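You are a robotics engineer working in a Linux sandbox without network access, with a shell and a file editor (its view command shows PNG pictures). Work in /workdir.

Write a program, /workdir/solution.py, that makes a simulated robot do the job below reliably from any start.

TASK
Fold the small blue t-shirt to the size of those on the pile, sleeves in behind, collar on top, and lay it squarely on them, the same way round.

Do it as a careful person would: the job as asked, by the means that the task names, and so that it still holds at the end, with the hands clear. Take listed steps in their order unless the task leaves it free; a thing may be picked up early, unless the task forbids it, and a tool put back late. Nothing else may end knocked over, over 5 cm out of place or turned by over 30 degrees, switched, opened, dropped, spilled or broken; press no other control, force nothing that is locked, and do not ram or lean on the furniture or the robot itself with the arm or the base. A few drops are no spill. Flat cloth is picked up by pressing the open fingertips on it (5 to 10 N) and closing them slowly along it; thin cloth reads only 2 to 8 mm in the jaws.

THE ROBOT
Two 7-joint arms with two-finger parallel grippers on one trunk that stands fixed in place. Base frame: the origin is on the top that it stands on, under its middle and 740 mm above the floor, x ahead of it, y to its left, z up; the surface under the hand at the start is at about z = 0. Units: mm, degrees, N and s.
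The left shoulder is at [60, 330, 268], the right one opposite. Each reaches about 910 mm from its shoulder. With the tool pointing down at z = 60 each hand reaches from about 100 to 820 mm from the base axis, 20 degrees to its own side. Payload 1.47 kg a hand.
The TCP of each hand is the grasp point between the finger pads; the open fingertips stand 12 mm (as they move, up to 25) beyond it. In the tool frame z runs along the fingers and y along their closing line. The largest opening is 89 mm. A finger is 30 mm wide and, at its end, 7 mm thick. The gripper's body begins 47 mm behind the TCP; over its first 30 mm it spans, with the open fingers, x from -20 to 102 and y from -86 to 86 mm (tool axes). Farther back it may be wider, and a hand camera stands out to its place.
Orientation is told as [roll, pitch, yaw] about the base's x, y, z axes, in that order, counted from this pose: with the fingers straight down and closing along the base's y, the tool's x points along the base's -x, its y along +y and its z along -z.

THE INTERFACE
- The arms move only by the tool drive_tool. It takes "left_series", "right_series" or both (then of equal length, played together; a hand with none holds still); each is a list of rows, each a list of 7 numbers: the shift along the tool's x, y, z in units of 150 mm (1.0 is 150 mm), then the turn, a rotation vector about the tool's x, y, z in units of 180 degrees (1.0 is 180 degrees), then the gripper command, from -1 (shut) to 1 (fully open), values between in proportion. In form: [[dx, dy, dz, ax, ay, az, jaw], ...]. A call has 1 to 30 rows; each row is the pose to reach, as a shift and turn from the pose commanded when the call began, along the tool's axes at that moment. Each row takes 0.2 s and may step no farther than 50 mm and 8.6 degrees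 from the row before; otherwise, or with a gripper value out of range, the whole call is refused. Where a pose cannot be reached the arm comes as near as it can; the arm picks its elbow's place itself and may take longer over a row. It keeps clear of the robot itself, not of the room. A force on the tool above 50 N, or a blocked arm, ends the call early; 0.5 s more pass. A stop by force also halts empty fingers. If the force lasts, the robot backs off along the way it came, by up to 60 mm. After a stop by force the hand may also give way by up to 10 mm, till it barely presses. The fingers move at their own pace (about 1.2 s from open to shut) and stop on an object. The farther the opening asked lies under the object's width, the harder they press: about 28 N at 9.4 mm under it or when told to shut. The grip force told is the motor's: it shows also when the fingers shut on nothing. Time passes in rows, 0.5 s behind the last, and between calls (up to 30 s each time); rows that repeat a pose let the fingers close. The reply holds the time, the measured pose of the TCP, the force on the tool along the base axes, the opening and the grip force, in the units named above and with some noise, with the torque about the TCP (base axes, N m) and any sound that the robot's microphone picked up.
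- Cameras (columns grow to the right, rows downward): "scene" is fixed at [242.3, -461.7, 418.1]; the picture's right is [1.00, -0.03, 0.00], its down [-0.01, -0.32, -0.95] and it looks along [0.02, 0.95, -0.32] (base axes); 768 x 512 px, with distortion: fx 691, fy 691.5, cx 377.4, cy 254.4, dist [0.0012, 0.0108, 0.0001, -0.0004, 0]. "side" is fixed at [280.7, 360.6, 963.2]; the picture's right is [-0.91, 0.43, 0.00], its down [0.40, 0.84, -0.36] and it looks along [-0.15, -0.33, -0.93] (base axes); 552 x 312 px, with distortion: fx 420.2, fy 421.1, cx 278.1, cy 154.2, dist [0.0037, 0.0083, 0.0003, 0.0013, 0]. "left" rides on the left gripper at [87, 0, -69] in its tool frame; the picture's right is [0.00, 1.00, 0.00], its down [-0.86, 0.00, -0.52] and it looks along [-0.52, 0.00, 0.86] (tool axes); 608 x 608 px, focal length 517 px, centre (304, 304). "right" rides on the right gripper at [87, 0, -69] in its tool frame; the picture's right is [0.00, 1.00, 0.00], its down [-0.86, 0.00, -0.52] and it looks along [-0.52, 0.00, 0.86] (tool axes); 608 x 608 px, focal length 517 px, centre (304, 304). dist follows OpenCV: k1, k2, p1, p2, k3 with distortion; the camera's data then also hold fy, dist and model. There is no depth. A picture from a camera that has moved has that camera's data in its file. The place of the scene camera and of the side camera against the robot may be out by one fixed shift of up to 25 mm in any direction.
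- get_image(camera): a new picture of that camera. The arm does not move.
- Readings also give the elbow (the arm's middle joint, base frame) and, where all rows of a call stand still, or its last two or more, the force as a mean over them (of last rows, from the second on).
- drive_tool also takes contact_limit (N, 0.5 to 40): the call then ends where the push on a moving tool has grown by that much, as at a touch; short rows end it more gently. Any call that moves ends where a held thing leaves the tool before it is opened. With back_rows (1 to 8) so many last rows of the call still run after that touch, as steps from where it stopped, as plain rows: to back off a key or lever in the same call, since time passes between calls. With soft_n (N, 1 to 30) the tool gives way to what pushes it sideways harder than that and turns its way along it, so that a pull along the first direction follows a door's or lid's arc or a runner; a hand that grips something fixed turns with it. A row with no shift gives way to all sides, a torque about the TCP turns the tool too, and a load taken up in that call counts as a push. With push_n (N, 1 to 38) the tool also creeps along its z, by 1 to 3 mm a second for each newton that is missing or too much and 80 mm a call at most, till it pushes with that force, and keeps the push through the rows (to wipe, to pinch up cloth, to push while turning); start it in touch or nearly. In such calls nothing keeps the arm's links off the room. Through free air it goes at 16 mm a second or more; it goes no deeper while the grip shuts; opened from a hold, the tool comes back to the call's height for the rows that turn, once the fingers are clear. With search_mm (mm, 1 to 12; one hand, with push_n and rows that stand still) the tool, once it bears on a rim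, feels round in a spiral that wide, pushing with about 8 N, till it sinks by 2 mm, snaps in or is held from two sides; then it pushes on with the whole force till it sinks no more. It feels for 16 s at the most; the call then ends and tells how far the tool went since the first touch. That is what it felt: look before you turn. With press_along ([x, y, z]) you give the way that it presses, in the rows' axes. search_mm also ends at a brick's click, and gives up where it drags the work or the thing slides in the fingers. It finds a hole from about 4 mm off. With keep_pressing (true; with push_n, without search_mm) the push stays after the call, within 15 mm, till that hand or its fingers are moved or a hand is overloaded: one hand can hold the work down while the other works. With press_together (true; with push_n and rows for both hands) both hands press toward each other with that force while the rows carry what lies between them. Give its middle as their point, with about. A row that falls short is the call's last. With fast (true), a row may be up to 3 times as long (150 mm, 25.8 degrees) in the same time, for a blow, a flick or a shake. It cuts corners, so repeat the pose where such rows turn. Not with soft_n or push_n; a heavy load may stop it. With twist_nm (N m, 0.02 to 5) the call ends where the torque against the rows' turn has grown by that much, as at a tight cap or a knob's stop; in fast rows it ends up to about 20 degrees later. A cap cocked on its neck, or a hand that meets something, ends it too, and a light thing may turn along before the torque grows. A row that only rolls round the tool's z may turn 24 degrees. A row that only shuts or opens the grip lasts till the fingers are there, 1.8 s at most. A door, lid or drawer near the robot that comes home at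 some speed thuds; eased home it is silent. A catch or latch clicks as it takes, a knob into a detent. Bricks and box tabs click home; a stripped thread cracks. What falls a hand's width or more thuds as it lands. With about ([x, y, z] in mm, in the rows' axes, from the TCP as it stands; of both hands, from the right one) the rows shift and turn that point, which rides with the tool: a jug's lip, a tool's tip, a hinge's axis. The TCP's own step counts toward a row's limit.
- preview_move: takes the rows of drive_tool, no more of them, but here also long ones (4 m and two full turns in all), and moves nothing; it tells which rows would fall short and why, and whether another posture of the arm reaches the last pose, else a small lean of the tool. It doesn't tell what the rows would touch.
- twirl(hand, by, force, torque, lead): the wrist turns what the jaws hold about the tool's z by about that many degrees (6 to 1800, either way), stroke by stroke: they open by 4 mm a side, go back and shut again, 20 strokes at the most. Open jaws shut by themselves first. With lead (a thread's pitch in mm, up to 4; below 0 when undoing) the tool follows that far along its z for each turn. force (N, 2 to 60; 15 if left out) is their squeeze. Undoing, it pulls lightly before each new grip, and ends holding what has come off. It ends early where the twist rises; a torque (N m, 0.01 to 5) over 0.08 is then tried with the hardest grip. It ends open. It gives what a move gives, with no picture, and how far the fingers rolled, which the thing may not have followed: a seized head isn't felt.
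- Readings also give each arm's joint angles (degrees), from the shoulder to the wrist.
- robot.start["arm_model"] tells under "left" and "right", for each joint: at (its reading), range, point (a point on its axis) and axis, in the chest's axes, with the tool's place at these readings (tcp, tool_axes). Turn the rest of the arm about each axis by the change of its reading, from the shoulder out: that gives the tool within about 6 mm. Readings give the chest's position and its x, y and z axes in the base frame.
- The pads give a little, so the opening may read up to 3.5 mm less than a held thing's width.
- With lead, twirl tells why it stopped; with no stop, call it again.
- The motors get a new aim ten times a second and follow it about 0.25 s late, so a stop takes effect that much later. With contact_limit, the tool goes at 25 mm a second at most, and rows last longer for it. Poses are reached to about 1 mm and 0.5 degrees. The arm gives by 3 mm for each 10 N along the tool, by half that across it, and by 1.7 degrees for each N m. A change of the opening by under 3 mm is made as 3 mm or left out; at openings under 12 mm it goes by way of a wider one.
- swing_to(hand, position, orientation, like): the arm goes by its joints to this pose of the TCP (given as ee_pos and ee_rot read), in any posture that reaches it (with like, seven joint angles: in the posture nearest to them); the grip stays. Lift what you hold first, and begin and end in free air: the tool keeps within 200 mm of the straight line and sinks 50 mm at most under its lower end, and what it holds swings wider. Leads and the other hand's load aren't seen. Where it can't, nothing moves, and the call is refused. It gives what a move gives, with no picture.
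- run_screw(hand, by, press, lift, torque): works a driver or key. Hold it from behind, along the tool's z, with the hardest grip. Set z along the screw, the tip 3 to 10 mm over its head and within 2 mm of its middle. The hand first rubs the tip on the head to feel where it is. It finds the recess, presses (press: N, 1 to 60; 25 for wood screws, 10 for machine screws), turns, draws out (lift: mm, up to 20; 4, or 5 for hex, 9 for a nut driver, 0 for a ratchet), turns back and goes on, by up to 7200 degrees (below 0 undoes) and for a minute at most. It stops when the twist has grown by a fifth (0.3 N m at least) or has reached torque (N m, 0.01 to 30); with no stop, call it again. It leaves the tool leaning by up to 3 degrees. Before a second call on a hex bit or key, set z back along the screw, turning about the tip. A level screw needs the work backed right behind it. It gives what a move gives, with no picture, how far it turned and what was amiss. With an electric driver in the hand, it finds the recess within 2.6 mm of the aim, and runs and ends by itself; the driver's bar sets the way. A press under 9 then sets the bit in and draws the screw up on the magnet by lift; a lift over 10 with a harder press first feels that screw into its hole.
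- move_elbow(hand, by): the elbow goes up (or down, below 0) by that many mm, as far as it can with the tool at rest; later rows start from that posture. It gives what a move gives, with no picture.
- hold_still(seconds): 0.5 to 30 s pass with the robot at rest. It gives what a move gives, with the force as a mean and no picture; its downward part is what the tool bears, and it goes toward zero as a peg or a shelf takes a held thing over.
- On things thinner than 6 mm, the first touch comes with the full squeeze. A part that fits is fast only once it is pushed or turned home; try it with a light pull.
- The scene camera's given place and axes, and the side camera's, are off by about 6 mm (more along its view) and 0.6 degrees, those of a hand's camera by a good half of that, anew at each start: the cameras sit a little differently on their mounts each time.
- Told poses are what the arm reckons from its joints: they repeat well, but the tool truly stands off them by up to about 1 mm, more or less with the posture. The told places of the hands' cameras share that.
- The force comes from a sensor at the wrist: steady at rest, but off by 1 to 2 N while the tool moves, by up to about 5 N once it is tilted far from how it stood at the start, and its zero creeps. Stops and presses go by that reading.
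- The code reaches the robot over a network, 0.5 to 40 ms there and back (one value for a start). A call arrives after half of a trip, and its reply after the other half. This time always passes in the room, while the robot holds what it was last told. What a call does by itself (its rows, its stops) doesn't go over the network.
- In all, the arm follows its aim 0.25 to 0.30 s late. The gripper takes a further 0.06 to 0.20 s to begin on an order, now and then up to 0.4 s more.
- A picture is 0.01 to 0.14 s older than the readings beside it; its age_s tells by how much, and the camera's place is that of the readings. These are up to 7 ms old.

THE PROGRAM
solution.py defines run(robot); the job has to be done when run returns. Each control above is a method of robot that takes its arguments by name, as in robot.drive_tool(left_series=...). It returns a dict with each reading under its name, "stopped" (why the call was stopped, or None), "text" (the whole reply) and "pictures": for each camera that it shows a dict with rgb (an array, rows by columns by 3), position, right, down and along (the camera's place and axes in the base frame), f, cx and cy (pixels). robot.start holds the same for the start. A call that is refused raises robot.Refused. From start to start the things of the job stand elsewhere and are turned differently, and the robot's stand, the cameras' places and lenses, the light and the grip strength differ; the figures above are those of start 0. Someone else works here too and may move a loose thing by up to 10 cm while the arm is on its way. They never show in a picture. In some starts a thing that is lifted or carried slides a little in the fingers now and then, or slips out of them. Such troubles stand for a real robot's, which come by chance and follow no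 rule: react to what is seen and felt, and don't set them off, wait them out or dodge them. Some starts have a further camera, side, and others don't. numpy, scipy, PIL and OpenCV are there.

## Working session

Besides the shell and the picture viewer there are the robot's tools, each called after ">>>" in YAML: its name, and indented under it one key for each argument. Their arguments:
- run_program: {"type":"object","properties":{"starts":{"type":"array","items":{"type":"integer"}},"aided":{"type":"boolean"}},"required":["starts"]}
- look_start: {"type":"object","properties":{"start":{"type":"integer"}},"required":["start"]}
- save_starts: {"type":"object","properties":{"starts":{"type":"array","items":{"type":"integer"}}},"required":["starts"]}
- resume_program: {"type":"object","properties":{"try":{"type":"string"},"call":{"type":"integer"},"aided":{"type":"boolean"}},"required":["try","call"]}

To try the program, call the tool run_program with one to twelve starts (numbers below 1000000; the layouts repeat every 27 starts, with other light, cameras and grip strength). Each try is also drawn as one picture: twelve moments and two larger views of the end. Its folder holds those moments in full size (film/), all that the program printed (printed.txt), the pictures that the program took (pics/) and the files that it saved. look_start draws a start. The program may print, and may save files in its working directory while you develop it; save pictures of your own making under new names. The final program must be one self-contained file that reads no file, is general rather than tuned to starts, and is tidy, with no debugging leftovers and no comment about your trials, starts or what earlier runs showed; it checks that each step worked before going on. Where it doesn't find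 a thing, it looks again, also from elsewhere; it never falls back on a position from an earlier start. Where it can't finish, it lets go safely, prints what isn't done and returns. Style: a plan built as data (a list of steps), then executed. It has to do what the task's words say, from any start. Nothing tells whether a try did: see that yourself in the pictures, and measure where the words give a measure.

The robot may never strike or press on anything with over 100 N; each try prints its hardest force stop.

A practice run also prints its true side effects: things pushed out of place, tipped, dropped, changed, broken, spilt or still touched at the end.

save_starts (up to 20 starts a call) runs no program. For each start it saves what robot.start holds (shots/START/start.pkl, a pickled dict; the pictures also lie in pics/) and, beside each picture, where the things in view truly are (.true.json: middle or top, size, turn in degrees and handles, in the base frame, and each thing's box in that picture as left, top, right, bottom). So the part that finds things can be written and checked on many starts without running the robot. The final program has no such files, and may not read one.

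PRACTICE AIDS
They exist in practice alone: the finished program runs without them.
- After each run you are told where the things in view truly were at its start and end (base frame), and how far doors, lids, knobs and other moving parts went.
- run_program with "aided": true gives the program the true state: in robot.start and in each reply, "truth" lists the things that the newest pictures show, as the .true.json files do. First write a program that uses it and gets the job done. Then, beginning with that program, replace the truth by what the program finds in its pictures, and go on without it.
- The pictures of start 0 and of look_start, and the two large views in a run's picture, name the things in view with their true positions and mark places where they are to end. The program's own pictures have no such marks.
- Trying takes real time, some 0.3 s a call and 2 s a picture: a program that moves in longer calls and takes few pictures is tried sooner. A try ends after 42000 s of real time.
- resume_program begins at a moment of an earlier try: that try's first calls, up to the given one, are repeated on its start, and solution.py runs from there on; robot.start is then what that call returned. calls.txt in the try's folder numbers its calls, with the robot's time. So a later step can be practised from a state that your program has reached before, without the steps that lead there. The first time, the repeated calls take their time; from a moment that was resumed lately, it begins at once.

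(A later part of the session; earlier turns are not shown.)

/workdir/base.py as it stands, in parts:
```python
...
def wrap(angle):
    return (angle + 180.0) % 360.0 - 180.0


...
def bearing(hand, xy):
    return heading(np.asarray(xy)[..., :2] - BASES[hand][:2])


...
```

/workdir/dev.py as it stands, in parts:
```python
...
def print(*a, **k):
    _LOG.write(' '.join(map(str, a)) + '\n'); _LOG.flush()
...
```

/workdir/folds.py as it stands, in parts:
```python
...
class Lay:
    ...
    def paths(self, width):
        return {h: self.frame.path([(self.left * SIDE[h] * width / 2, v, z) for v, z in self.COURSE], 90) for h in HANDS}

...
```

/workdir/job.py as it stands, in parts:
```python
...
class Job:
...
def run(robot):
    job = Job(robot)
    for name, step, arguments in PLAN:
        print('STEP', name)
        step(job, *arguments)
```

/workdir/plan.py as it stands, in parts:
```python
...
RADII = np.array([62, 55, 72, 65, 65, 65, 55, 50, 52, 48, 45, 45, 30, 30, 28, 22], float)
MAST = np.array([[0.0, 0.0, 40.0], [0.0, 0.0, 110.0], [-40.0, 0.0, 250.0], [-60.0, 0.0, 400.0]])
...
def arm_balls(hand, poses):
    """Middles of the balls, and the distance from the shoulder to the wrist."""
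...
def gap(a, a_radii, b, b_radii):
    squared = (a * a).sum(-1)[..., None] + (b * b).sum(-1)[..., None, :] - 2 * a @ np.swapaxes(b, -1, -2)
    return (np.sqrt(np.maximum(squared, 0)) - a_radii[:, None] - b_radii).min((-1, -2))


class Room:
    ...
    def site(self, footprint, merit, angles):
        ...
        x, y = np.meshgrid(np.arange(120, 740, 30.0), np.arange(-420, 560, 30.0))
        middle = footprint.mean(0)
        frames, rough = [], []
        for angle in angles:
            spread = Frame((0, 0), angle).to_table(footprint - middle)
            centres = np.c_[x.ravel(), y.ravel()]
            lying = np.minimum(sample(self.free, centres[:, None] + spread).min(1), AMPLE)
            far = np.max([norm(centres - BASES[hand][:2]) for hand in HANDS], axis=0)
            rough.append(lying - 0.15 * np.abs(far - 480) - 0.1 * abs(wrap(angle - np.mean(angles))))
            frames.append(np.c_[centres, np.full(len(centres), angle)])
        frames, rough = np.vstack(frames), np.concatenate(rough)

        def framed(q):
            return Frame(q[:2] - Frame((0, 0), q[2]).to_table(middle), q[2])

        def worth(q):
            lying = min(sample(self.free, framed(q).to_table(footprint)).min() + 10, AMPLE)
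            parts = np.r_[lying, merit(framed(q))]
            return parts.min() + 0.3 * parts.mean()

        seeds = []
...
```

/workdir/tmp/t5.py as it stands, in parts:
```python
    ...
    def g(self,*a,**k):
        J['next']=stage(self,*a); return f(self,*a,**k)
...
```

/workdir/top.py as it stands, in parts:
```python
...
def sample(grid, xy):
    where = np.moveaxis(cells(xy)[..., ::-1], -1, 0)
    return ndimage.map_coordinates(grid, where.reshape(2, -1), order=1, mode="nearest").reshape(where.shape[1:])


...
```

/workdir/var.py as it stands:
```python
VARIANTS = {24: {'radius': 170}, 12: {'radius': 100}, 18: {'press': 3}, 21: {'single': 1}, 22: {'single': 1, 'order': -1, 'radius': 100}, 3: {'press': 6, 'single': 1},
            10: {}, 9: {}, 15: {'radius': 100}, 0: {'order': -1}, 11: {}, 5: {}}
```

```bash
cd /workdir; cat job.py
```

```text
HIGH, CLOSE = 680.0, 480.0
TIGHT, TOO_TIGHT = -12.0, -24.0


class Pile:
    """A folded shirt's rectangle at the height of its top, with the frame at its collar."""

    def __init__(self, view, patch, height):
        self.height = height
        corners = cv2.boxPoints(cv2.minAreaRect(outline(patch).astype(np.float32))).astype(float)
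        short, long = sorted((corners[1] - corners[0], corners[2] - corners[1]), key=norm)
        self.width, self.length, self.middle = norm(short), norm(long), corners.mean(0)
        self.fullness = patch.sum() * CELL ** 2 / (self.width * self.length)
        logo = patches(ndimage.binary_fill_holes(cv2.morphologyEx(view.logo(patch).astype(np.uint8), cv2.MORPH_CLOSE, disc(4))), 1200)
        self.logo = GRID[logo[0]].mean(0) if logo else None
        if logo and long @ (self.logo - self.middle) > 0:
            long = -long
        self.frame = Frame(self.middle + long / 2, heading(long))

    def corners(self, margin=0.0):
        u, v = self.width / 2 + margin, self.length + margin
        return self.frame.to_table([(u, -margin), (u, v), (-u, v), (-u, -margin)])

    def shade(self, view):
        """The cells that the pile covers in a view of the table."""
        foot = self.corners(9)
        top = view.eye[:2] + (foot - view.eye[:2]) * view.eye[2] / (view.eye[2] - self.height)
        return filled(cv2.convexHull(np.vstack([foot, top]).astype(np.float32))[:, 0])


class Job:
    def __init__(self, robot):
        self.arms = Arms(robot)
        self.top = self.room = self.pile = self.frame = self.patch = self.shirt_at = self.packet = None
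        self.lays = {}
        self.face_up, self.print_shows = True, False

    # Moving

    def move(self, paths, **options):
        stopped = self.arms.go(paths, **options)
        if stopped:
            raise Setback(stopped)

    def travel(self, goals):
        """Takes the empty hands to their goals, one after the other or by their own sides if they would meet."""
        at = dict(self.arms.at)
        goals = {**at, **goals}
        firsts = [{**at, h: goals[h]} for h in HANDS]
        routes = [[goals], *([first, goals] for first in firsts), [PARKED, goals]]
        routes += [[{**at, h: PARKED[h]}, PARKED, goals] for h in HANDS] + [[PARKED, {**PARKED, h: goals[h]}, goals] for h in HANDS]

        def spare(route):
            stops = [at] + route
            poses = {h: np.vstack([np.linspace(a[h], b[h], 16)[1:-1] for a, b in zip(stops, stops[1:])]) for h in HANDS}
            return min(self.room.ease_of_both(poses).min(), 12) - 2 * len(route)
        routes = [{h: [stop[h] for stop in route] for h in HANDS} for route in sorted(routes, key=spare, reverse=True)]
        self.move(next((route for route in routes[:5] if self.arms.can_follow(route)), routes[0]), step=100, turn=22, fast=True)
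        if max(norm(self.arms.position(h) - goals[h][:3]) for h in HANDS) > 15:
            raise Setback("the hands do not get where they should")

    def park(self):
        self.travel(PARKED)
        for hand in HANDS:
            self.arms.straighten(hand)

    def pinch(self, fitted, jaws=JAWS, thickness=4.0, force=6.0):
        """Presses the parted fingertips on the cloth where the paths begin and shuts them along it; returns the rest of the paths."""
        def backed(p, by):
            return changed(np.r_[p[:3] - by * axes_of(p)[:, 2], p[3:]], opening=jaws)
        spare, paths = fitted
        print('FIT', round(spare), {h: np.round([p[0], p[-1]]).astype(int).tolist() for h, p in paths.items()})
        if spare < TOO_TIGHT:
            raise Setback("the arms have no room for the next move")
        self.travel({**PARKED, **{h: changed(backed(path[0], 20), z=path[0][2] + 110) for h, path in paths.items()}})
        self.arms.can_follow({h: [changed(p, opening=0) for p in path] for h, path in paths.items()})
        self.move({h: backed(path[0], thickness + 7) for h, path in paths.items()}, step=40)
        self.move({h: [self.arms.at[h]] * 4 + [changed(self.arms.at[h], opening=0)] for h in paths}, push_n=force)
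        self.check_hold(paths)
        return {h: path[1:] for h, path in paths.items()}

    def check_hold(self, hands):
        for hand in hands:
            if self.arms.opening(hand) < 1.0:
                raise Setback(f"the {hand} hand holds no cloth")

    def draw_taut(self, widest):
        """Moves the hands apart until the cloth between them pulls; returns how far apart to keep the fingertips."""
        at = self.arms.at
        line = at["left"][:2] - at["right"][:2]
        slack = max(widest - norm(line), 10) / 2
        taut = self.arms.go({h: changed(at[h], xy=at[h][:2] + SIDE[h] * slack * unit(line)) for h in HANDS}, step=10, contact_limit=2.0)
        self.check_hold(HANDS)
        left, right = (at[h][:3] + FINGERTIP * axes_of(at[h])[:, 2] for h in HANDS)
        return norm(left - right) - (8 if taut else 0)

    def put_down(self, paths, step):
        """Carries the cloth along the paths, parts the fingers, brushes on and rises."""
        self.move({h: [changed(p, opening=0) for p in path[:-1]] for h, path in paths.items()}, step=step)
        self.check_hold(paths)
        self.move({h: [path[-2], path[-1], changed(path[-1], z=path[-1][2] + 30), changed(path[-1], z=path[-1][2] + 110)]
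                   for h, path in paths.items()}, step=42)
        self.park()

    # Looking

    def look(self, xy, height):
        """A picture from straight above, by the hand of that side."""
        hand = "left" if xy[1] > 40 else "right"
        nearest, farthest = (300, 480) if height > CLOSE else (200, 600)
        x = np.clip(xy[0], nearest, min(farthest, self.room.wall - 110))
        self.travel({**PARKED, hand: eye([x, xy[1], height], 0, 0)})
        return self.arms.picture(hand)

    def look_at_whole(self, xy, z):
        """A close view that shows the whole patch of cloth next to xy."""
        for height in (CLOSE, CLOSE, HIGH):
            view = View(self.look(xy, height), z)
            found = patches(view.cloth, 6000)
            if found:
                patch = min(found, key=lambda p: norm(GRID[p] - xy).min())
                middle = GRID[patch].mean(0)
                if view.whole(patch) and norm(middle - xy) < 45:
                    return view, patch
                xy = middle
        return None, None

    def find_shirt(self, height, z):
        """Looks for the shirt where it was last, then all over the table, until all of it has been seen."""
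        views, xy = [], self.shirt_at
        elsewhere = [(380, 10), (380, 300), (380, -280)]
        for _ in range(7):
            views.append(View(self.look(xy, height), z))
            seen = np.any([v.seen for v in views], axis=0)
            found = patches(merged(views, [v.cloth & ~self.pile.shade(v) for v in views]), 9000)
            if not found and not elsewhere:
                break
            if not found:
                xy, height = elsewhere.pop(0), HIGH
                continue
            self.patch = ndimage.binary_fill_holes(found[0])
            self.shirt_at = GRID[self.patch].mean(0)
            cut = (depth_in(self.patch) > -5) & ~seen
            if not cut.any() or len(views) > 3:
                self.print_shows = merged(views, [v.logo(self.patch & v.cloth) for v in views]).sum() * CELL ** 2 > 250
                return
            xy, height = (GRID[cut].mean(0) + self.shirt_at) / 2, HIGH
        raise Setback("the shirt is not to be seen")

    def find_pile(self, xy):
        view, patch = self.look_at_whole(xy, self.pile.height if self.pile else 60.0)
        if view is None:
            return None
        pile = Pile(view, patch, self.pile.height if self.pile else 60.0)
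        if pile.fullness < 0.85 or pile.logo is None:
            return None
        if self.pile:
            return pile
        aside = View(self.look(view.eye[:2] + [0, 110 if view.eye[1] < -150 or view.eye[1] > 40 else -110], CLOSE), 60.0)
        again = [Pile(aside, p, 60.0).logo for p in patches(aside.cloth, 6000)]
        shifts = [logo - pile.logo for logo in again if logo is not None and norm(logo - pile.logo) < 25]
        base = aside.eye[:2] - view.eye[:2]
        height = view.eye[2] - (view.eye[2] - 60.0) / (1 - shifts[0] @ base / (base @ base)) if shifts else 60.0
        view = View(view.picture, height)
        return Pile(view, min(patches(view.cloth, 6000), key=lambda p: norm(GRID[p] - pile.middle).min()), height)

    # The steps

    def survey(self):
        wide = {"left": eye([380, 300, HIGH], 0, 0), "right": eye([380, -280, HIGH], 0, 0)}
        self.move({h: [changed(self.arms.at[h], xy=wide[h][:2] + [40, 0], z=420, spin=0.6 * self.arms.at[h][3]), wide[h]] for h in HANDS},
                  step=90, turn=20, fast=True)
        views = [View(self.arms.picture(hand), 0) for hand in HANDS]
        self.move({"left": eye([380, 10, HIGH], 0, 0), "right": PARKED["right"]}, step=100, fast=True)
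        views.append(View(self.arms.picture("left"), 0))
        cloth = np.any([v.cloth for v in views], axis=0) & np.all([v.cloth | ~v.seen for v in views], axis=0)
        found = patches(cloth, 3000)
        if not found:
            raise Setback("no cloth is to be seen")
        self.top = bare_top(views, cloth)
        self.room = Room(self.top, cloth, 70.0)
        found.sort(key=lambda p: GRID[p].mean(0)[1])
        for patch in found:
            self.pile = self.find_pile(GRID[patch].mean(0))
            if self.pile:
                break
        else:
            raise Setback("the pile is not to be seen")
        print('PILE', self.pile.middle, self.pile.frame.angle, self.pile.width, self.pile.length, self.pile.height, self.pile.fullness, 'wall', self.room.wall)
        self.room = Room(self.top, filled(self.pile.corners(7)), self.pile.height + 12)
        loose = patches(cloth & ~filled(self.pile.corners(20)), 3000)
        self.shirt_at = GRID[loose[0]].mean(0) if loose else np.array([380.0, 10.0])

    def lay(self, angle):
        """The lay at the best place for folding with the collar pointing about that way."""
        if angle not in self.lays:
            self.lays[angle] = Lay(self.room.site(FOOTPRINT, lambda f: site_merit(self.room, f), angle + np.arange(-60, 61, 15)))
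            site = self.lays[angle].frame; print('SITE', site.origin, site.angle, np.array(site_merit(self.room, site)))
        return self.lays[angle]

    def spread(self):
        """Lifts the shirt by two ends and lays it out, until it lies flat and face down where it can be folded."""
        laid = by_hem = None
        for lays in range(VAR.get('lays', 4) + 1):
            self.find_shirt(CLOSE if self.patch is None else HIGH, 5.0)
            self.frame, misfit = lying_open(self.patch)
            if self.print_shows or misfit < 2:
                self.face_up = self.print_shows
            profile = Profile(self.patch, self.frame)
            sleeves = min(profile.side(side, np.arange(50, 216, 2.0)).max() for side in (1, -1)) - HALF_WIDTH
            print('STATE', self.patch.sum() * 4, 'up' if self.face_up else 'down', self.print_shows, self.frame.origin, round(self.frame.angle), 'misfit', round(misfit, 2), 'sleeves', sleeves)
            if misfit < 1 and not self.face_up and (sleeves > 14 or lays > 2) and min(folding_merit(self.room, self.frame)) > TIGHT:
                return
            if lays == VAR.get('lays', 4):
                break
            ring = outline(self.patch)
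            hems = [(a, b) for _, a, b in straight_edges(ring) if not laid or laid.frame.from_table((a + b) / 2)[1] < HANG - 90]
            if misfit < 2 and not (by_hem and lays % 2):
                edge, by_hem = end_corners(ring, self.frame.axes[1]), True
            elif hems and not by_hem:
                edge, by_hem = hems[0], True
            elif laid and lays % 5:
                edge, by_hem = end_corners(ring, -laid.frame.axes[1]), not by_hem
            else:
                edge, by_hem = None, False
            laid = edge and self.lay_out_by_edge(edge, by_hem)
            if not laid:
                laid, by_hem = self.lay_out_by_tips(ring), False
        raise Setback("the shirt does not lie flat")

    def lay_out_by_tips(self, ring):
        """Takes two tips that lie well apart."""
        def merit(pair):
            return -abs(norm(pair[0][0] - pair[1][0]) - 320) - 0.3 * (pair[0][2] + pair[1][2])
        for pair in sorted(combinations(tips(ring, widest=160), 2), key=merit, reverse=True):
            grips = sorted((pose(place + 20 * inward, 0, heading(inward)) for place, inward, _ in pair), key=lambda p: -p[1])
            fitted = self.lay(0).fit(self.room, *grips)
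            print('TIPS', pair[0][0], pair[1][0], fitted[0])
            if fitted[0] > TIGHT:
                self.face_up = True
                return self.lay_out(self.lay(0), self.pinch(fitted, jaws=50, thickness=8), 400)
        raise Setback("no two ends of the shirt are within reach")

    def lay_out_by_edge(self, edge, is_hem):
        """Takes the hem or the shoulders by their corners; laid by its hem, the shirt comes to lie face down."""
        grips = edge_grips(self.patch, *edge)
        wearers = grips[::-1] if self.face_up == is_hem else grips
        for angle, (left, right) in ((0, wearers), (180, wearers[::-1])):
            fitted = self.lay(angle).fit(self.room, left, right)
            print('HEM', is_hem, angle, *edge, fitted[0])
            if fitted[0] > TOO_TIGHT + 4:
                self.face_up = not is_hem
                return self.lay_out(self.lay(angle), self.pinch(fitted), 2 * HALF_WIDTH + (10 if is_hem else 60))
        return None

    def lay_out(self, lay, paths, widest):
        """Lifts the pinched shirt, draws it taut and lays it out."""
        self.move({hand: path[:3] for hand, path in paths.items()})
        self.check_hold(HANDS)
        width, spins = self.draw_taut(widest), {h: self.arms.at[h][3] for h in HANDS}
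        spare, paths = self.room.fit(lay.paths(width), spins, pinch=False)
        while spare < 0 and width > HEM_GRIP + 10:
            width -= 20
            spare, paths = self.room.fit(lay.paths(width), spins, pinch=False)
        print('LAY', 0, round(width), spare)
        if spare < TOO_TIGHT:
            raise Setback("there is no room to lay the shirt out")
        self.put_down(paths, 48)
        self.shirt_at = lay.frame.to_table((0, 235))
        return lay

    def draw_sleeves(self):
        """Takes both cuffs and draws the sleeves out flat."""
        for _ in range(2):
            profile = Profile(self.patch, self.frame)
            cuffs = {side: profile.cuff(side) for side in (1, -1)}
            print('CUFFS', cuffs)
            if min(cuff[0] for cuff in cuffs.values()) > CUFF[0] - 14:
                return
            self.put_down(self.pinch(self.room.best_fit(*(cuff_path(self.frame, side, cuffs[side]) for side in cuffs))), 20)
            self.find_shirt(HIGH, 5.0)
            self.frame = lying_open(self.patch)[0]
            self.report()

    def fold_side(self, side):
        """Turns the sleeve and the hem's corner over together, or one after the other where the arms are in each other's way."""
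        def paths():
            profile = Profile(self.patch, self.frame)
            hem = profile.bottom(side * (HALF_WIDTH - 25))
            print('SIDE', side, 'crease', crease, 'cuff', profile.cuff(side), 'corner', profile.side(side, hem - 30), hem)
            return (sleeve_path(self.frame, side, crease, profile.cuff(side)),
                    corner_path(self.frame, side, crease, (profile.side(side, hem - 30), hem)))
        crease = self.pile.width / 2 + 2
        self.shirt_at = self.frame.to_table((0, 230))
        planned = paths()
        together = self.room.best_fit(*planned)
        if together[0] > 5 and not VAR.get('single'):
            self.put_down(self.pinch(together), 30)
        else:
            for path in planned[::VAR.get('order', 1)]:
                self.put_down(self.pinch(self.room.single_fit(path)), 30)
                self.find_shirt(HIGH, 6.0)
        self.find_shirt(HIGH, 6.0)
        self.frame = settled(self.patch, self.frame, {-1: HALF_WIDTH} if side > 0 else {1: None, -1: None})
        self.report()

    def report(self):
        p = Profile(self.patch, self.frame); v = np.array([50, 100, 150, 200, 260, 320, 380, 420]); u = np.arange(-80, 81, 20)
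        print('FRAME', self.frame.origin, round(self.frame.angle, 1), 'L', p.side(1, v), 'R', p.side(-1, v), 'top', p.top(u), 'bottom', p.bottom(u))

    def fold_hem(self):
        profile = Profile(self.patch, self.frame)
        v = profile.bottom(0) - 30
        across = [side * (profile.side(side, v) - 24) for side in (1, -1)]
        paths = hem_paths(self.frame, [(u, profile.bottom(u)) for u in across], self.pile.length + VAR.get('long', 2))
        self.put_down(self.pinch(self.room.best_fit(*paths), thickness=10, force=8), 36)
        self.find_packet(self.frame)

    def find_packet(self, expected):
        self.shirt_at = expected.to_table((0, 112))
        self.find_shirt(CLOSE, 12.0)
        middle, _, angle = cv2.minAreaRect(outline(self.patch).astype(np.float32))
        frame = Frame(middle, expected.angle + wrap(4 * (angle - expected.angle)) / 4).shifted((0, -110))
        self.frame = settled(self.patch, frame, {1: None, -1: None}, (60, 190))
        self.packet = Packet(Profile(self.patch, self.frame))
        self.report()

    def turn_round(self):
        """Turns the packet on the table so that, laid over, it has its collar where those on the pile have theirs."""
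        angle = self.pile.frame.angle + 180
        if abs(wrap(self.packet.frame.angle - angle)) < 50:
            return
        if VAR.get('press'):
            turn, f = wrap(angle - self.packet.frame.angle), self.packet.frame
            spare, paths = self.room.single_fit([pose(f.to_table((0, 125)), 0, f.angle + 90 + a) for a in (0, turn / 2, turn)])
            (hand, path), = paths.items()
            path = [changed(pose(f.to_table((0, 125)), 55, p[3]), opening=OPEN) for p in path]
            self.travel({**PARKED, hand: changed(path[0], z=160)})
            self.move({hand: path[0]})
            self.move({hand: [path[0]] * 4}, push_n=VAR['press'])
            self.move({hand: changed(self.arms.at[hand], spin=path[-1][3])}, push_n=VAR['press'])
            self.move({hand: changed(self.arms.at[hand], z=160)})
            return self.find_packet(f.turned_about((0, 125), turn))
        fitted, expected = self.packet.turn(self.room, angle)
        print('TURN', expected.origin, expected.angle)
        self.put_down(self.pinch(fitted, jaws=FOLD_JAWS, thickness=14, force=8), 36)
        self.find_packet(expected)

    def stack(self):
        """Both hands lift the packet by the corners of its fold and lay it over onto the pile."""
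        self.pile = pile = self.find_pile(self.pile.middle) or self.pile
        self.room = Room(self.top, filled(pile.corners(7)), pile.height + 12)
        paths = self.pinch(self.packet.transfer(self.room, pile), jaws=FOLD_JAWS, thickness=14, force=8)
        self.move({h: path[:3] for h, path in paths.items()}, step=36)
        self.check_hold(HANDS)
        self.arms.picture('scene')
        self.put_down({h: path[3:] for h, path in paths.items()}, 30)
        self.look(pile.middle, CLOSE)
        self.arms.picture('scene')


PLAN = [
    ("find the shirt and the pile", Job.survey, ()),
    ("spread the shirt out face down", Job.spread, ()),
    ("draw the sleeves out", Job.draw_sleeves, ()),
    ("fold one side and its sleeve in", Job.fold_side, (1,)),
    ("fold the other side and its sleeve in", Job.fold_side, (-1,)),
    ("fold the hem up", Job.fold_hem, ()),
    ("turn the folded shirt round", Job.turn_round, ()),
    ("lay the shirt on the pile", Job.stack, ()),
]


def run(robot):
    job = Job(robot)
    for name, step, arguments in PLAN:
        print('STEP', name)
        step(job, *arguments)
```

```bash
cd /workdir; cat var.py dev.py mk.sh fake.py; cat tmp/t5.py; cat tmp/p1.py; cat sm.py; cat stg.py
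```

```text
VARIANTS = {24: {'radius': 170}, 12: {'radius': 100}, 18: {'press': 3}, 21: {'single': 1}, 22: {'single': 1, 'order': -1, 'radius': 100}, 3: {'press': 6, 'single': 1},
            10: {}, 9: {}, 15: {'radius': 100}, 0: {'order': -1}, 11: {}, 5: {}}


import pickle, time, sys, traceback, builtins
np.set_printoptions(precision=1, suppress=True, linewidth=220)
_LOG = open('log.txt', 'w')
def print(*a, **k):
    _LOG.write(' '.join(map(str, a)) + '\n'); _LOG.flush()
class Spy:
    def __init__(s, robot):
        s.r = robot; s.start = robot.start; s.Refused = robot.Refused; s.t0 = time.time(); s.n = 0; s.last = robot.start; s.truth = robot.start.get('truth')
    def caller(s):
        f = sys._getframe(2)
        while f.f_code.co_name in ('go', 'picture', 'move', 'call', '<listcomp>', '<dictcomp>', 'carry', 'look', 'look_at_whole'): f = f.f_back
        return f.f_code.co_name
    def shirt(s):
        for t in s.truth or []:
            if t['name'].startswith('small'): return t
    def __getattr__(s, name):
        def call(**k):
            tag = s.caller(); rep = getattr(s.r, name)(**k)
            if name == 'preview_move': return rep
            s.n += 1; s.truth = rep.get('truth') or s.truth
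            if name == 'get_image':
                P = rep['pictures'][k['camera']]
                P2 = dict(P, truth=rep.get('truth'), state={a: b for a, b in s.last.items() if a[:4] in ('left', 'righ')})
                pickle.dump(P2, open(f'v_{s.n:03d}_{tag}_{k["camera"]}.pkl', 'wb'))
                print(f'#{s.n} pic {tag} {k["camera"]}'); return rep
            L = s.last = rep; r = lambda v: '[' + ' '.join(f'{x:.0f}' for x in v) + ']'
            rows = len(k.get('left_series') or k.get('right_series') or [])
            print(f"#{s.n} [{time.time()-s.t0:.0f}s t={L['time_s']:.1f}] {tag} n={rows}", *[f"{h[0]}:{r(L[h+'_ee_pos'][:2])[:-1]} {L[h+'_ee_pos'][2]}] {r(L[h+'_ee_rot'])} F{L[h+'_ft_force']} o{L[h+'_opening']} g{L[h+'_gripper_force']}" for h in HANDS if h + '_series' in k or name != 'drive_tool'])
            if L['stopped']: print('    STOP', L['stopped'][:150])
            for line in L['text'].split('\n'):
                if 'out of reach' in line or 'sound' in line or 'heard' in line: print('    NOTE', line[:220])
            t = s.shirt()
            if t and rep.get('truth'): print('      T', *[r(p) for p in t['own_corners'] + [t['neck']]], t['lies_open'], t['top_z'], 'q', r(L['left_joint angles']), r(L['right_joint angles']))
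            return rep
        return call
_run = run
LAYOUT = {(292, 147): 0, (250, -51): 1, (351, -131): 2, (343, 5): 3, (369, -155): 4, (401, 285): 5, (298, 57): 6, (333, 174): 7, (296, 68): 8, (403, 135): 9, (346, -134): 10, (419, 197): 11, (313, -3): 12, (337, 72): 13, (309, 172): 14, (162, 74): 15, (298, 129): 16, (383, -79): 17, (321, 2): 18, (357, 3): 19, (444, 148): 20, (300, -40): 21, (327, 69): 22, (338, 233): 23, (325, 50): 24, (323, -122): 25, (345, 76): 26}
VAR = {}
def run(robot):
    try:
        T = robot.start.get('truth'); k = T and LAYOUT.get(tuple(int(x) for x in T[0]['centre'][:2]))
        VAR.update(globals().get('VARIANTS', {}).get(k, {})); print('LAYOUT', k, VAR)
        _run(Spy(robot))
    except BaseException:
        print('CRASH', traceback.format_exc()); builtins.print(traceback.format_exc()[-300:])
#!/bin/bash
cat "$@" dev.py > solution.py
"""Kinematic stand-in for the robot: checks rows and reach offline; pictures come from a callback."""
import pickle, json, glob, numpy as np, cv2
from scipy.spatial.transform import Rotation as Rot
R0=np.diag([-1.,1,-1])
class Fake:
    class Refused(Exception): pass
    def __init__(s, start, pics=None):
        s.start=pickle.load(open(f'/workdir/shots/{start}/start.pkl','rb'))
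        s.start['truth']=json.load(open(f'/workdir/shots/{start}/pics/000_scene.true.json'))['things']
        s.st={k:v for k,v in s.start.items() if k not in('pictures','arm_model')}; s.st['text']=''; s.pics=pics
        s.p={h:np.array(s.st[h+'_ee_pos']) for h in('left','right')}; s.R={h:Rot.from_euler('xyz',s.st[h+'_ee_rot'],degrees=True).as_matrix()@R0 for h in s.p}
        s.trace=[]
    def drive_tool(s,left_series=None,right_series=None,**k):
        f=3 if k.get('fast') else 1
        if left_series and right_series: assert len(left_series)==len(right_series)
        n=len(left_series or right_series); assert 1<=n<=30
        if k.get('contact_limit'): left_series=left_series[:3]; right_series=right_series[:3]; n=len(left_series)
        s.st['stopped']='touch' if k.get('contact_limit') else None
        tr=[{h:(s.p[h],s.R[h]) for h in s.p} for _ in range(n)]
        for h,rows in(('left',left_series),('right',right_series)):
            if not rows: continue
            a=np.array(rows); prev=np.zeros(7)
            for i,r in enumerate(a):
                assert np.linalg.norm(r[:3]-prev[:3])*150<=50*f, 'step'
                assert np.degrees((Rot.from_rotvec(prev[3:6]*np.pi).inv()*Rot.from_rotvec(r[3:6]*np.pi)).magnitude())<=8.6*f,'turn'
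                assert -1<=r[6]<=1; prev=r
                tr[i][h]=(s.p[h]+s.R[h]@r[:3]*150,s.R[h]@Rot.from_rotvec(r[3:6]*np.pi).as_matrix())
            s.p[h],s.R[h]=tr[-1][h]
            if k.get('push_n') and s.p[h][2]<60: s.p[h]=np.r_[s.p[h][:2],26.]
            s.st[h+'_ee_pos']=s.p[h].round(1).tolist(); s.st[h+'_ee_rot']=Rot.from_matrix(s.R[h]@R0).as_euler('xyz',degrees=True).tolist()
            s.st[h+'_opening']=max(3.,(a[-1,6]+1)*44.5); m=1 if h=='left' else -1; s.sp=getattr(s,'sp',{}); b=np.degrees(np.arctan2(s.p[h][1]-330*m,s.p[h][0]-60)); q=s.sp.get(h,None)
            if q is None: q=np.degrees(np.arctan2(s.start[h+'_ee_pos'][1]-330*m,s.start[h+'_ee_pos'][0]-60))+m*s.start[h+'_joint angles'][6]
            for t in tr: y=np.degrees(np.arctan2(t[h][1][1,1],t[h][1][0,1]))+90; q+=(y-q+180)%360-180
            s.sp[h]=q; s.st[h+'_joint angles']=[0]*6+[m*(q-b)]
        s.trace+=tr; s.st['time_s']+=0.5+0.2*n
        return dict(s.st)
    def preview_move(s,**k): return {'text':'ok'}
    def swing_to(s,**k): return dict(s.st)
    def hold_still(s,seconds): return dict(s.st)
    def camera(s,h):
        R=s.R[h]; return dict(position=s.p[h]+R@[87,0,-69],right=R[:,1],down=R@[-.8564,0,-.5164],along=R@[-.5164,0,.8564],f=516.9,cx=304.,cy=304.)
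    def get_image(s,camera):
        if camera in s.p: P=s.camera(camera); P['rgb']=s.pics(s,P,camera)
        else: P=s.start['pictures'][camera]
        return dict(s.st,pictures={camera:P})
"""Offline dry run with a drawn shirt that follows the steps."""
import os,sys,time; sys.path.insert(0,'/workdir')
exec(open('/workdir/tmp/p1.py').read().split("if __name__")[0])
os.chdir('/workdir/tmp')
from fake import Fake
exec(open('/workdir/solution.py').read())
J={}
_init=Job.__init__
def init(self,r): _init(self,r); J['j']=self; J['stage']=0
Job.__init__=init
def hook(name,stage):
    f=getattr(Job,name)
    def g(self,*a,**k):
        J['next']=stage(self,*a); return f(self,*a,**k)
    setattr(Job,name,g)
def note(self,lay,*a): J['lay']=lay; return min(J['stage']+1,2)
hook('lay_out',note); hook('fold_side',lambda s,side:3 if side>0 else 4); hook('fold_hem',lambda s:5); hook('stack',lambda s:7)
_pd=Job.put_down
def pd(self,*a): _pd(self,*a); J['stage']=J['next']
Job.put_down=pd
_fp=Job.find_packet
def fp(self,e): J['packet']=e; _fp(self,e)
Job.find_packet=fp
src=pickle.load(open('/workdir/runs/007_start24/v_003_run_left.pkl','rb')); sv=View(src,8); heap=outline(min(patches(sv.cloth,9000),key=lambda p:norm(GRID[p].mean(0)-[325,50])))-[325,50]
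s1=pickle.load(open('/workdir/runs/007_start24/v_015_look_left.pkl','rb')); laid=Frame((260+417,113),0).from_table(outline(patches(View(s1,5).cloth,9000)[0]))
def draw(st):
    room,pf,T=truth_room(st); w=WALL.get(st,782); yb=YB[st]; c=np.array(T['own_corners'])[:,:2]; ang=heading(np.array(T['neck'][:2])-T['centre'][:2])-80.5
    def pics(s,P,h):
        im=np.full((608,608,3),(190,165,115),np.uint8)
        def poly(pts,z,col): cv2.fillPoly(im,[np.clip(project(P,np.c_[pts,np.full(len(pts),z)]),-3000,3000).astype(np.int32)],col)
        poly(rect((w-306,yb),250,200,0),30,(120,90,40)); poly(rect((w,0),20,3000,0),0,(20,20,20)); poly(rect((w-61,yb+10),100,160,0),0,(250,250,250))
        B=(55,70,110); k=J["stage"]; f=J["lay"].frame if k else None; f=J['packet'] if k==5 else f
        circ=np.array([0,143])+32*toward(np.arange(0,360,20))
        for z in(0,30,62): poly(pf.to_table([(94,0),(94,229),(-94,229),(-94,0)]),z,B)
        poly(pf.to_table(circ),62,(220,220,215))
        if k==0: poly(turned(heap,ang)+T['centre'][:2],8,B)
        elif k==1: poly(f.to_table(laid),4,B)
        elif k<6:
            S=resample(SHAPE,4)
            if k>=3: S[:,0]=np.minimum(S[:,0],90-12*S[:,1]/445)
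            if k>=4: S[:,0]=np.maximum(S[:,0],-90+12*S[:,1]/445)
            if k>=5: S[:,1]=np.minimum(S[:,1],215)
            poly(f.to_table(S),4,B)
        return im
    return pics
for st in map(int,sys.argv[1:]):
    F=Fake(st,draw(st)); t=time.time(); _LOG=open(f'log{st}.txt','w'); VAR.clear(); run(F); _LOG.flush()
    L=open(f'log{st}.txt').read().split('\n'); builtins.print(st,f"cpu {time.time()-t:.0f} sim {F.st['time_s']:.0f}",' '.join(l.split()[0][:1]+':'+(l.split()[-1][:5] if l[:3] in('TIP','HEM','LAY') else l.split()[1]) for l in L if l[:4] in('TIPS','HEM ','LAY ','FIT ','STAC','CRAS')),[l for l in L if l[:4]=='SITE'])
import sys,glob,pickle,time,json
exec(''.join(open('/workdir/'+f).read() for f in('base.py','top.py','plan.py','folds.py')))
np.set_printoptions(precision=0,suppress=True)
YB=dict(zip([0,1,2,3,4,5,6,7,8,9,10,11,12,13,14,15,16,17,18,19,20,21,22,23,24,25,26],[660,460,310,510,310,760,610,610,510,660,310,710,460,610,610,510,660,410,510,460,610,410,510,660,510,310,610]))
WALL={0:686,1:734,6:734,12:734,19:734,15:588}
def rect(c,l,w,a): return np.array(c)+np.array([turned([sx*l/2,sy*w/2],a) for sx,sy in((1,1),(1,-1),(-1,-1),(-1,1))])
def truth_room(s):
    T=json.load(open(f'/workdir/shots/{s}/pics/000_scene.true.json'))['things']
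    for c in('left','right','side'):
        try: T+=json.load(open(f'/workdir/shots/{s}/pics/000_{c}.true.json'))['things']
        except: pass
    p=max((t for t in T if t['name'].startswith('folded')),key=lambda t:t['centre'][2]); yaw=[v for k,v in p.items() if 'yaw' in k or 'turn' in k][0]
    w=WALL.get(s,782); yb=YB[s]; X,Y=GRID[...,0],GRID[...,1]
    top=(X<w-12)&(X>0)&(Y<yb+110)&(Y>yb-1260)&~filled(rect((w-306,yb),260,210,0))&~filled(rect((w-61,yb+10),110,170,0))
    for b,r in(((60,330),72),((60,-330),72),((0,0),70)): top&=norm(GRID-b)>r
    pile=filled(rect(p['centre'][:2],239,199,yaw+90))
    return Room(top,pile,62),Frame(np.array(p['centre'][:2])+114*toward(yaw+90),yaw+90),T[0]
if __name__=='__main__':
    FOOT=np.vstack([resample(SHAPE*[0.94,1],40),[(u,v) for u in(-70,70) for v in(100,220,340)]])
    for s in (0,5,7,9,11,13,15,16,23,26,2,8):
        room,pile,_=truth_room(s); t=time.time()
        f=room.site(FOOT,lambda f:folding_merit(room,f),np.arange(-90,91,15))
        print(s,f.origin,round(f.angle),'hem',f.to_table((0,445)),'foot',round(sample(room.free,f.to_table(FOOT)).min()),np.array(folding_merit(room,f)),round(time.time()-t,1))
"""sm.py RUN starts: one-line digest of each log"""
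import sys,re
for s in sys.argv[2:]:
    out=[]
    for l in open(f'/workdir/runs/{sys.argv[1]}_start{s}/log.txt'):
        l=l.strip()
        if re.match(r'#.* pinch n=5',l): out.append('('+' '.join(f'z{a} o{b}' for a,b in re.findall(r' ([\d.]+)\] \[[^\]]*\] F\[[^\]]*\] o([\d.-]+)',l))+')')
        elif l[:4]=='STEP': out.append('|')
        elif l[:5]=='STATE': out.append('m'+l.split('misfit ')[1].replace(' sleeves ','/'))
        elif l[:4]=='FIT ': out.append('F'+l.split()[1])
        elif l[:4] in('HEM ','TIPS'): out.append(l[0])
        elif l[:4]=='LAY ': out.append('L'+l.split()[2]+':'+l.split()[3][:4])
        elif l[:4] in('NOTE','STOP') and 'changed by as much' not in l: out.append('!!'+re.sub(r'out of reach, approached as far as the arm can: row \d+','',l)[5:120])
        elif l[:7]=='SETBACK' or 'Setback:' in l: out.append('<<'+l[-70:]+'>>')
    print(s,' '.join(out))
"""stg.py RUN first last scale starts...: the shirt after each step in its own metric crop (rows = starts)"""
import sys,glob,pickle
exec(open('/workdir/base.py').read())
def crop(P,c,half,s,z=6,ang=0):
    v,u=np.indices((int(2*half[0]*s),int(2*half[1]*s)))
    xy=c+turned(np.dstack([half[0]-v/s,half[1]-u/s]),ang)
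    im=cv2.remap(P['rgb'],project(P,np.dstack([xy,u*0+z])).astype(np.float32),None,cv2.INTER_CUBIC)
    im=(255*np.clip(im/255.*1.3,0,1)**0.85).astype(np.uint8)
    for t in P.get('truth') or []:
        if t['name'].startswith('small'):
            for p,l in zip(t['own_corners']+[t['neck']],'hHsSN'):
                d=turned(np.array(p[:2])-c,-ang); q=(int((half[1]-d[1])*s),int((half[0]-d[0])*s)); cv2.circle(im,q,2,(255,255,0),-1); cv2.putText(im,l,(q[0]+3,q[1]),0,0.4,(255,255,0),1)
    return im
def centre(P):
    b,br=blueness(P['rgb'],1); m=((b>0.1)&~FINGERS&(br>25)).astype(np.uint8); l,n=ndimage.label(cv2.morphologyEx(m,cv2.MORPH_OPEN,disc(3)))
    i=min(range(1,n+1),key=lambda i:norm(np.array(ndimage.center_of_mass(l==i))-304)+(1e3 if (l==i).sum()<4000 else 0)); pts=on_plane(P,np.argwhere(l==i)[:,::-1],5); return (pts.min(0)+pts.max(0))/2
if __name__=='__main__':
    run,a,b,s=sys.argv[1],int(sys.argv[2]),int(sys.argv[3]),float(sys.argv[4]); rows=[]
    for st in sys.argv[5:]:
        fs=sorted(glob.glob(f'/workdir/runs/{run}_start{st}/v_*find_shirt*'))[a:b]; ims=[]
        for f in fs:
            P=pickle.load(open(f,'rb')); im=crop(P,centre(P),(255,255),s); cv2.putText(im,f"{st} #{f.split('/')[-1][2:5]}",(4,14),0,0.5,(255,0,0),1); ims.append(im)
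        ims+=[np.zeros((int(510*s),int(510*s),3),np.uint8)]*(b-a-len(ims)); rows.append(np.hstack(ims))
    cv2.imwrite('/workdir/tmp/s.png',np.vstack(rows)[...,::-1])
```

```bash
cd /workdir; python3 - <<'E'
import re
s=open('plan.py').read()
s=s.replace("""            return parts.min() + 0.3 * parts.mean()
""","""            return parts.min() + 0.3 * parts.mean() - 0.004 * wrap(q[2] - np.mean(angles)) ** 2
""")
s=s.replace("- 0.1 * abs(wrap(angle - np.mean(angles))))","- 0.25 * abs(wrap(angle - np.mean(angles))))")
open('plan.py','w').write(s)
E
./mk.sh base.py top.py plan.py folds.py job.py var.py; (python3 tmp/t5.py 24 18 10 15 11 5 > tmp/a.txt &  python3 tmp/t5.py 0 9 13 16 23 2 > tmp/b.txt; wait); cat tmp/a.txt tmp/b.txt
```

```text
24 cpu 8 sim 116 T:11.25 F:11 L:11.25 H:11.25 F:11 L:11.25 F:25 F:25 F:16 F:25 F:9 ['SITE [596.6 139.6] 10.398189798053323 [11.2 22.5 25.  25. ]']
Traceback (most recent call last):
  File "<string>", line 1232, in run
  File "<string>", line 1184, in run
  File "<string>", line 1159, in stack
  File "<string>", line 880, in pinch
Setback: the arms have no room for the next move

18 cpu 7 sim 94 T:15.0 F:15 L:15.0 H:15.0 F:15 L:15.0 F:22 F:18 F:18 F:-48 C:Traceback ['SITE [566.   72.3] 4.765440489064214 [15.  22.  25.  18.2]']
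Traceback (most recent call last):
  File "<string>", line 1232, in run
  File "<string>", line 1184, in run
  File "<string>", line 1159, in stack
  File "<string>", line 880, in pinch
Setback: the arms have no room for the next move

10 cpu 7 sim 97 T:11.25 F:11 L:11.25 H:11.25 F:11 L:11.25 F:22 F:22 F:18 F:25 F:-78 C:Traceback ['SITE [ 572.3 -118.8] -10.919140638539119 [11.2 24.1 21.8 23.8]']
Traceback (most recent call last):
  File "<string>", line 1232, in run
  File "<string>", line 1184, in run
  File "<string>", line 1159, in stack
  File "<string>", line 880, in pinch
Setback: the arms have no room for the next move

15 cpu 15 sim 114 T:3.021 F:3 L:-0.21 H:3.021 F:3 L:-0.42 F:13 F:19 F:8 F:-5 F:-3 F:-55 C:Traceback ['SITE [489.1 163.3] 16.90749046296837 [ 3.  -7.2 18.2 -4.3]']
11 cpu 13 sim 137 T:1.616 F:2 L:2.776 H:1.616 F:2 L:4.0 F:25 F:24 F:2 F:18 F:-3 F:16 F:9 ['SITE [638.6 279.2] -21.882977656802456 [ 1.6  0.9 13.   1.3]']
Traceback (most recent call last):
  File "<string>", line 1232, in run
  File "<string>", line 1184, in run
  File "<string>", line 1159, in stack
  File "<string>", line 880, in pinch
Setback: the arms have no room for the next move

5 cpu 12 sim 110 T:7.75 F:8 L:7.75 H:7.75 F:8 L:6.769 F:13 F:25 F:18 F:14 F:-6 F:-49 C:Traceback ['SITE [ 636.7 -224.5] 11.313976371224904 [ 7.8 11.3 13.4 10. ]']
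Traceback (most recent call last):
  File "<string>", line 1232, in run
  File "<string>", line 1184, in run
  File "<string>", line 1122, in fold_hem
  File "<string>", line 880, in pinch
Setback: the arms have no room for the next move

0 cpu 13 sim 76 T:4.723 F:5 L:4.356 H:4.723 F:5 L:5.552 F:25 F:25 F:16 F:-43 C:Traceback ['SITE [596.8 205.1] 2.571321654733267 [ 4.7 -3.8 15.  14.6]']
9 cpu 14 sim 124 T:14.5 F:14 L:14.5 H:14.5 F:14 L:14.5 F:18 F:18 F:15 F:22 F:9 ['SITE [474.8 285.3] 31.64135289902298 [14.5 10.1 18.2 17.5]']
13 cpu 14 sim 120 T:11.50 F:12 L:12.10 H:11.50 F:12 L:4.512 F:14 F:18 F:14 F:18 F:10 ['SITE [471.1 296. ] 32.12093809087089 [11.5 10.2 15.7 20. ]']
16 cpu 12 sim 133 T:14.5 F:14 L:14.5 H:14.5 F:14 L:14.5 F:18 F:-12 F:20 F:9 F:22 F:10 ['SITE [518.5 250.5] 27.756041430388215 [14.5 10.  20.  10.4]']
23 cpu 11 sim 120 T:14.5 F:14 L:14.5 H:14.5 F:14 L:14.5 F:18 F:18 F:15 F:-12 F:17 ['SITE [476.5 285.4] 32.09419694883522 [14.5 10.2 18.  16.2]']
Traceback (most recent call last):
  File "<string>", line 1232, in run
  File "<string>", line 1184, in run
  File "<string>", line 1159, in stack
  File "<string>", line 880, in pinch
Setback: the arms have no room for the next move

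2 cpu 6 sim 99 T:11.25 F:11 L:11.25 H:11.25 F:11 L:11.25 F:25 F:25 F:18 F:25 F:-71 C:Traceback ['SITE [ 604.4 -155. ] -13.917911766907693 [11.2 21.9 25.  25. ]']
```

```bash
cd /workdir; cat > tmp/why.py <<'E'
def why(room, paths, label=''):
    names=['far','near','free','tall','wall','pile','low','col','mast']
    def terms(hand, poses):
        balls, span = arm_balls(hand, poses)
        lower, radii = balls[..., 8:, :], RADII[8:]
        xy, z = lower[..., :2], lower[..., 2]
        things = [np.maximum(sample(room.free, xy) + 8, z - 55), np.maximum(sample(room.clear_of_tall, xy), z - 220),
                  room.wall - 10 - lower[..., 0], np.maximum(sample(room.off_pile, xy), z - room.pile_height) - 6]
        return np.array([636 - span, span - 140, *[3*(t-radii).min(-1) for t in things], 3 * (z - radii - 15)[..., :-1].min(-1),
                  gap(lower, radii, balls[..., :3, :], RADII[:3]), gap(lower, radii, MAST, np.full(len(MAST), 55.0))]), balls
    n=len(next(iter(paths.values())))
    for k in range(n):
        out=[]; B={}
        for h,p in paths.items():
            seg=np.linspace(p[k],p[min(k+1,n-1)],8); t,B[h]=terms(h,seg); i=t[:,0].argmin(); j=np.unravel_index(t.argmin(),t.shape)
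            out.append(f"{h[0]} {np.round(p[k][:6]).astype(int)} {names[i]} {t[i,0]:.0f} / {names[j[0]]} {t[j]:.0f} J7 {p[k][3]-bearing(h,p[k]):.0f}")
        if len(B)==2: g=gap(B['left'],RADII,B['right'],RADII); out.append(f'gap {g[0]:.0f}/{g.min():.0f}')
        builtins.print(label,k,' | '.join(out))
E
python3 - <<'E'
s=open('/workdir/tmp/t5.py').read()
if 'why.py' not in s:
    s=s.replace("J={}\n","J={}\nexec(open('/workdir/tmp/why.py').read())\n_pinch=Job.pinch\ndef pin(self,fitted,*a,**k):\n    if fitted[0]<float(os.environ.get('WHY',-999)): builtins.print('pile',self.pile.middle,round(self.pile.frame.angle),'frame',self.frame.origin,round(self.frame.angle),fitted[0]); why(self.room,fitted[1])\n    return _pinch(self,fitted,*a,**k)\nJob.pinch=pin\n")
    s=s.replace("VAR.clear(); run(F)","VAR.clear(); VARIANTS.clear(); run(F)")
open('/workdir/tmp/t5.py','w').write(s)
E
(WHY=-20 python3 tmp/t5.py 18 10 15 > tmp/a.txt &  WHY=-20 python3 tmp/t5.py 5 2 0 > tmp/b.txt; wait); cat tmp/a.txt tmp/b.txt | grep -v 'File\|Traceback\|^$'
```

```text
pile [ 289.8 -365.8] 25 frame [125.2 -41.9] 186 -47.90263759825116
 0 l [534 207  24 -84   0   0] low 117 / low 117 J7 -69 | r [561 -52  24 -84   0   0] low 117 / low 117 J7 -113 | gap 109/109
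 1 l [428 196 309 -84   0   0] far 209 / far 36 J7 -64 | r [455 -63 309 -84   0   0] far 143 / far 29 J7 -118 | gap 109/109
 2 l [387 191 552 -84   0   0] far 36 / far 31 J7 -61 | r [411 -69 553 -84   9   5] far 29 / far 29 J7 -121 | gap 118/118
 3 l [ 368 -172  551  -65   16  -27] far 31 / far 28 J7 -7 | r [ 480 -419  549  -65   10    0] far 37 / far 37 J7 -53 | gap 137/120
 4 l [ 360 -181  486  -65   10  -17] far 28 / far 28 J7 -5 | r [ 473 -424  482  -65    0    0] far 59 / far 59 J7 -52 | gap 120/29
 5 l [ 156 -282  349  -65   -5   -9] far 36 / mast -19 J7 16 | r [ 266 -518  349  -65   -5   -9] col 196 / near 66 J7 -23 | gap 29/-56
 6 l [  54 -308  116  -65   34  -58] mast -11 / mast -14 J7 26 | r [ 175 -563  115  -65    0    0] near 66 / near 66 J7 -1 | gap -29/-36
 7 l [  16 -342  126  -65   43    0] far 3 / far 3 J7 29 | r [ 142 -578  115  -65    0    0] near 68 / near 68 J7 7 | gap -21/-21
cent call last):
    return _pinch(self,fitted,*a,**k)
Setback: the arms have no room for the next move
pile [ 231.9 -479.6] 1 frame [141.5  18.7] -192 -78.25095700538995
 0 l [ 581   10   24 -102    0    0] far 101 / far 101 J7 -70 | r [ 529 -243   24 -102    0    0] low 117 / low 117 J7 -112 | gap 107/107
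 1 l [ 476   31  309 -102    0    0] far 113 / far 40 J7 -66 | r [ 425 -222  309 -102    0    0] far 217 / far 43 J7 -118 | gap 107/104
 2 l [ 428   39  551 -102   20    0] far 40 / far 32 J7 -63 | r [ 385 -214  549 -102    0    0] far 43 / far 34 J7 -121 | gap 105/105
 3 l [ 375 -331  547  -89   28  -48] far 32 / far 23 J7 -24 | r [ 386 -606  545  -89   10    0] far 34 / far 34 J7 -49 | gap 119/101
 4 l [ 365 -334  484  -89   22  -37] far 23 / far 23 J7 -24 | r [ 378 -606  479  -89    0    0] far 63 / far 63 J7 -48 | gap 101/26
 5 l [ 147 -342  349  -89  -16  -27] far 61 / far -16 J7 -6 | r [ 150 -603  349  -89  -10  -17] col 197 / near 86 J7 -17 | gap 26/-86
 6 l [  22 -354  120  -89   55    0] far -16 / far -16 J7 4 | r [  47 -612  112  -89    0    0] near 86 / near 86 J7 4 | gap -18/-18
 7 l [ -11 -345  124  -89   48  -28] far 87 / far 87 J7 7 | r [  11 -613  112  -89    0    0] near 90 / near 90 J7 11 | gap 3/3
cent call last):
    return _pinch(self,fitted,*a,**k)
Setback: the arms have no room for the next move
pile [ 280.  -230.5] -9 frame [ 37.6 110.6] -165 -54.889103374382046
 0 l [440 276  24 105   0   0] low 117 / low 117 J7 113 | r [506  37  28 105   8 -29] wall 17 / wall 17 J7 66 | gap 32/32
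 1 l [337 248 309 105   0   0] col 173 / far 76 J7 122 | r [406  -3 309 105   0   0] far 143 / far 29 J7 62 | gap 109/109
 2 l [298 237 551 105   0   0] far 76 / far 29 J7 127 | r [364 -16 553 105   9   5] far 29 / far 29 J7 59 | gap 113/113
 3 l [ 447 -115  551   81   16  -27] far 29 / far 29 J7 130 | r [ 412 -383  546   81    0    0] far 41 / far 41 J7 90 | gap 152/143
 4 l [ 437 -117  485   81   10  -17] far 32 / far 32 J7 131 | r [ 400 -381  481   81    0    0] far 103 / col 44 J7 90 | gap 143/109
 5 l [212 -88 347  81   0   0] far 144 / mast 34 J7 151 | r [ 172 -345  347   81    0    0] col 44 / col -63 J7 89 | gap 109/46
 6 l [115 -73 114  80   0   0] mast 34 / mast 10 J7 162 | r [  81 -319  122   81  -16  -27] col -34 / col -53 J7 53 | gap 46/46
 7 l [ 79 -67 114  75   0   0] mast 10 / mast 10 J7 162 | r [  23 -324  124   81   43    0] col -26 / col -26 J7 -90 | gap 132/132
cent call last):
    return _pinch(self,fitted,*a,**k)
Setback: the arms have no room for the next move
pile [230.9   9.8] -27 frame [ 181.3 -233.7] -169 -49.48180883580244
 0 l [ 596 -104   24  101    0   -2] far 27 / far 27 J7 140 | r [ 644 -356   24  101    0    0] low 117 / low 117 J7 103 | gap 108/108
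 1 l [ 488 -125  310  101   10    0] far 47 / far 23 J7 148 | r [ 540 -376  309  101    0    0] far 138 / far 30 J7 106 | gap 110/110
 2 l [ 446 -122  556  101   16  -27] far 23 / far 23 J7 150 | r [ 496 -384  552  101   10    0] far 30 / far 30 J7 108 | gap 147/107
 3 l [423  56 547  63   9  -5] far 26 / far 26 J7 100 | r [ 310 -174  546   63    0    0] far 68 / far 68 J7 31 | gap 107/105
 4 l [416  60 481  63   0   0] far 46 / far 46 J7 100 | r [ 300 -169  481   63    0    0] far 129 / mast 41 J7 29 | gap 105/105
 5 l [209 164 346  63   0   0] col 130 / near -30 J7 111 | r [ 93 -64 346  63   0   0] mast 41 / mast -42 J7 -20 | gap 105/105
 6 l [122 209 114  63   0   0] near -30 / near -32 J7 126 | r [ 12 -30 124  63 -15  27] mast -42 / mast -50 J7 -36 | gap 140/134
 7 l [ 86 223 117  63   9   5] near -27 / near -27 J7 139 | r [-46  -3 125  63  55   0] mast -29 / mast -29 J7 -45 | gap 143/143
cent call last):
    return _pinch(self,fitted,*a,**k)
Setback: the arms have no room for the next move
pile [ 228.  -548.8] 21 frame [188.5  29.4] -194 -70.730164695691
 0 l [ 619  -26   24 -104    0    0] far 49 / far 49 J7 -72 | r [ 555 -278   24 -104    0    0] low 117 / low 117 J7 -110 | gap 109/109
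 1 l [ 516    0  308 -104    0    0] far 71 / far 26 J7 -69 | r [ 452 -252  308 -104    0    0] far 203 / far 34 J7 -116 | gap 109/109
 2 l [ 470   14  552 -104   17  -10] far 26 / far 26 J7 -67 | r [ 412 -242  550 -104    0    0] far 34 / far 25 J7 -118 | gap 121/52
 3 l [ 316 -355  548  -69   28  -48] far 29 / far 29 J7 0 | r [ 415 -613  548  -69    9   -5] far 25 / far 25 J7 -31 | gap 52/52
 4 l [ 314 -357  484  -69    0  -55] far 55 / far 52 J7 1 | r [ 407 -619  480  -69    0    0] far 42 / far 42 J7 -29 | gap 82/28
 5 l [ 109 -442  348  -69  -28  -48] far 52 / far 43 J7 17 | r [ 191 -694  350  -69    0  -20] near 234 / free 112 J7 1 | gap 28/-79
 6 l [  -3 -477  119  -69   28  -48] far 43 / far 23 J7 25 | r [ 100 -737  114  -69    0    0] free 112 / free 112 J7 15 | gap 17/17
 7 l [ -37 -490  119  -69   28  -48] far 23 / far 23 J7 28 | r [  66 -750  114  -69    0    0] free 112 / free 112 J7 20 | gap 44/44
cent call last):
    return _pinch(self,fitted,*a,**k)
Setback: the arms have no room for the next move
pile [ 315.  -106.9] 20 frame [597.1 205.4] 2 -41.46012953028941
 0 l [158 303  28  92  -1  30] near -26 / near -32 J7 108 | r [169  56  24 -88   0   0] pile -26 / pile -26 J7 -162 | gap 32/32
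 1 l [221 318  89  92 -13   0] near 23 / near 23 J7 97 | r [227  58  88 -88   0   0] mast 114 / pile 110 J7 -154 | gap 166/164
 2 l [316 322 161  92   0   0] near 88 / near 88 J7 94 | r [327  63 161 -88   0   0] pile 177 / pile 123 J7 -143 | gap 164/164
 3 l [425 327 143  92   0   0] near 174 / near 174 J7 93 | r [436  67 143 -88   0   0] pile 123 / far 94 J7 -134 | gap 164/164
 4 l [518 331  48  92   0   0] low 189 / wall 139 J7 92 | r [529  71  48 -88   0   0] far 94 / far 65 J7 -128 | gap 164/164
 5 l [554 333  48  92   0   0] wall 139 / wall 139 J7 92 | r [565  73  48 -88   0   0] far 65 / far 65 J7 -126 | gap 164/164
t call last):
    return _pinch(self,fitted,*a,**k)
Setback: the arms have no room for the next move
```

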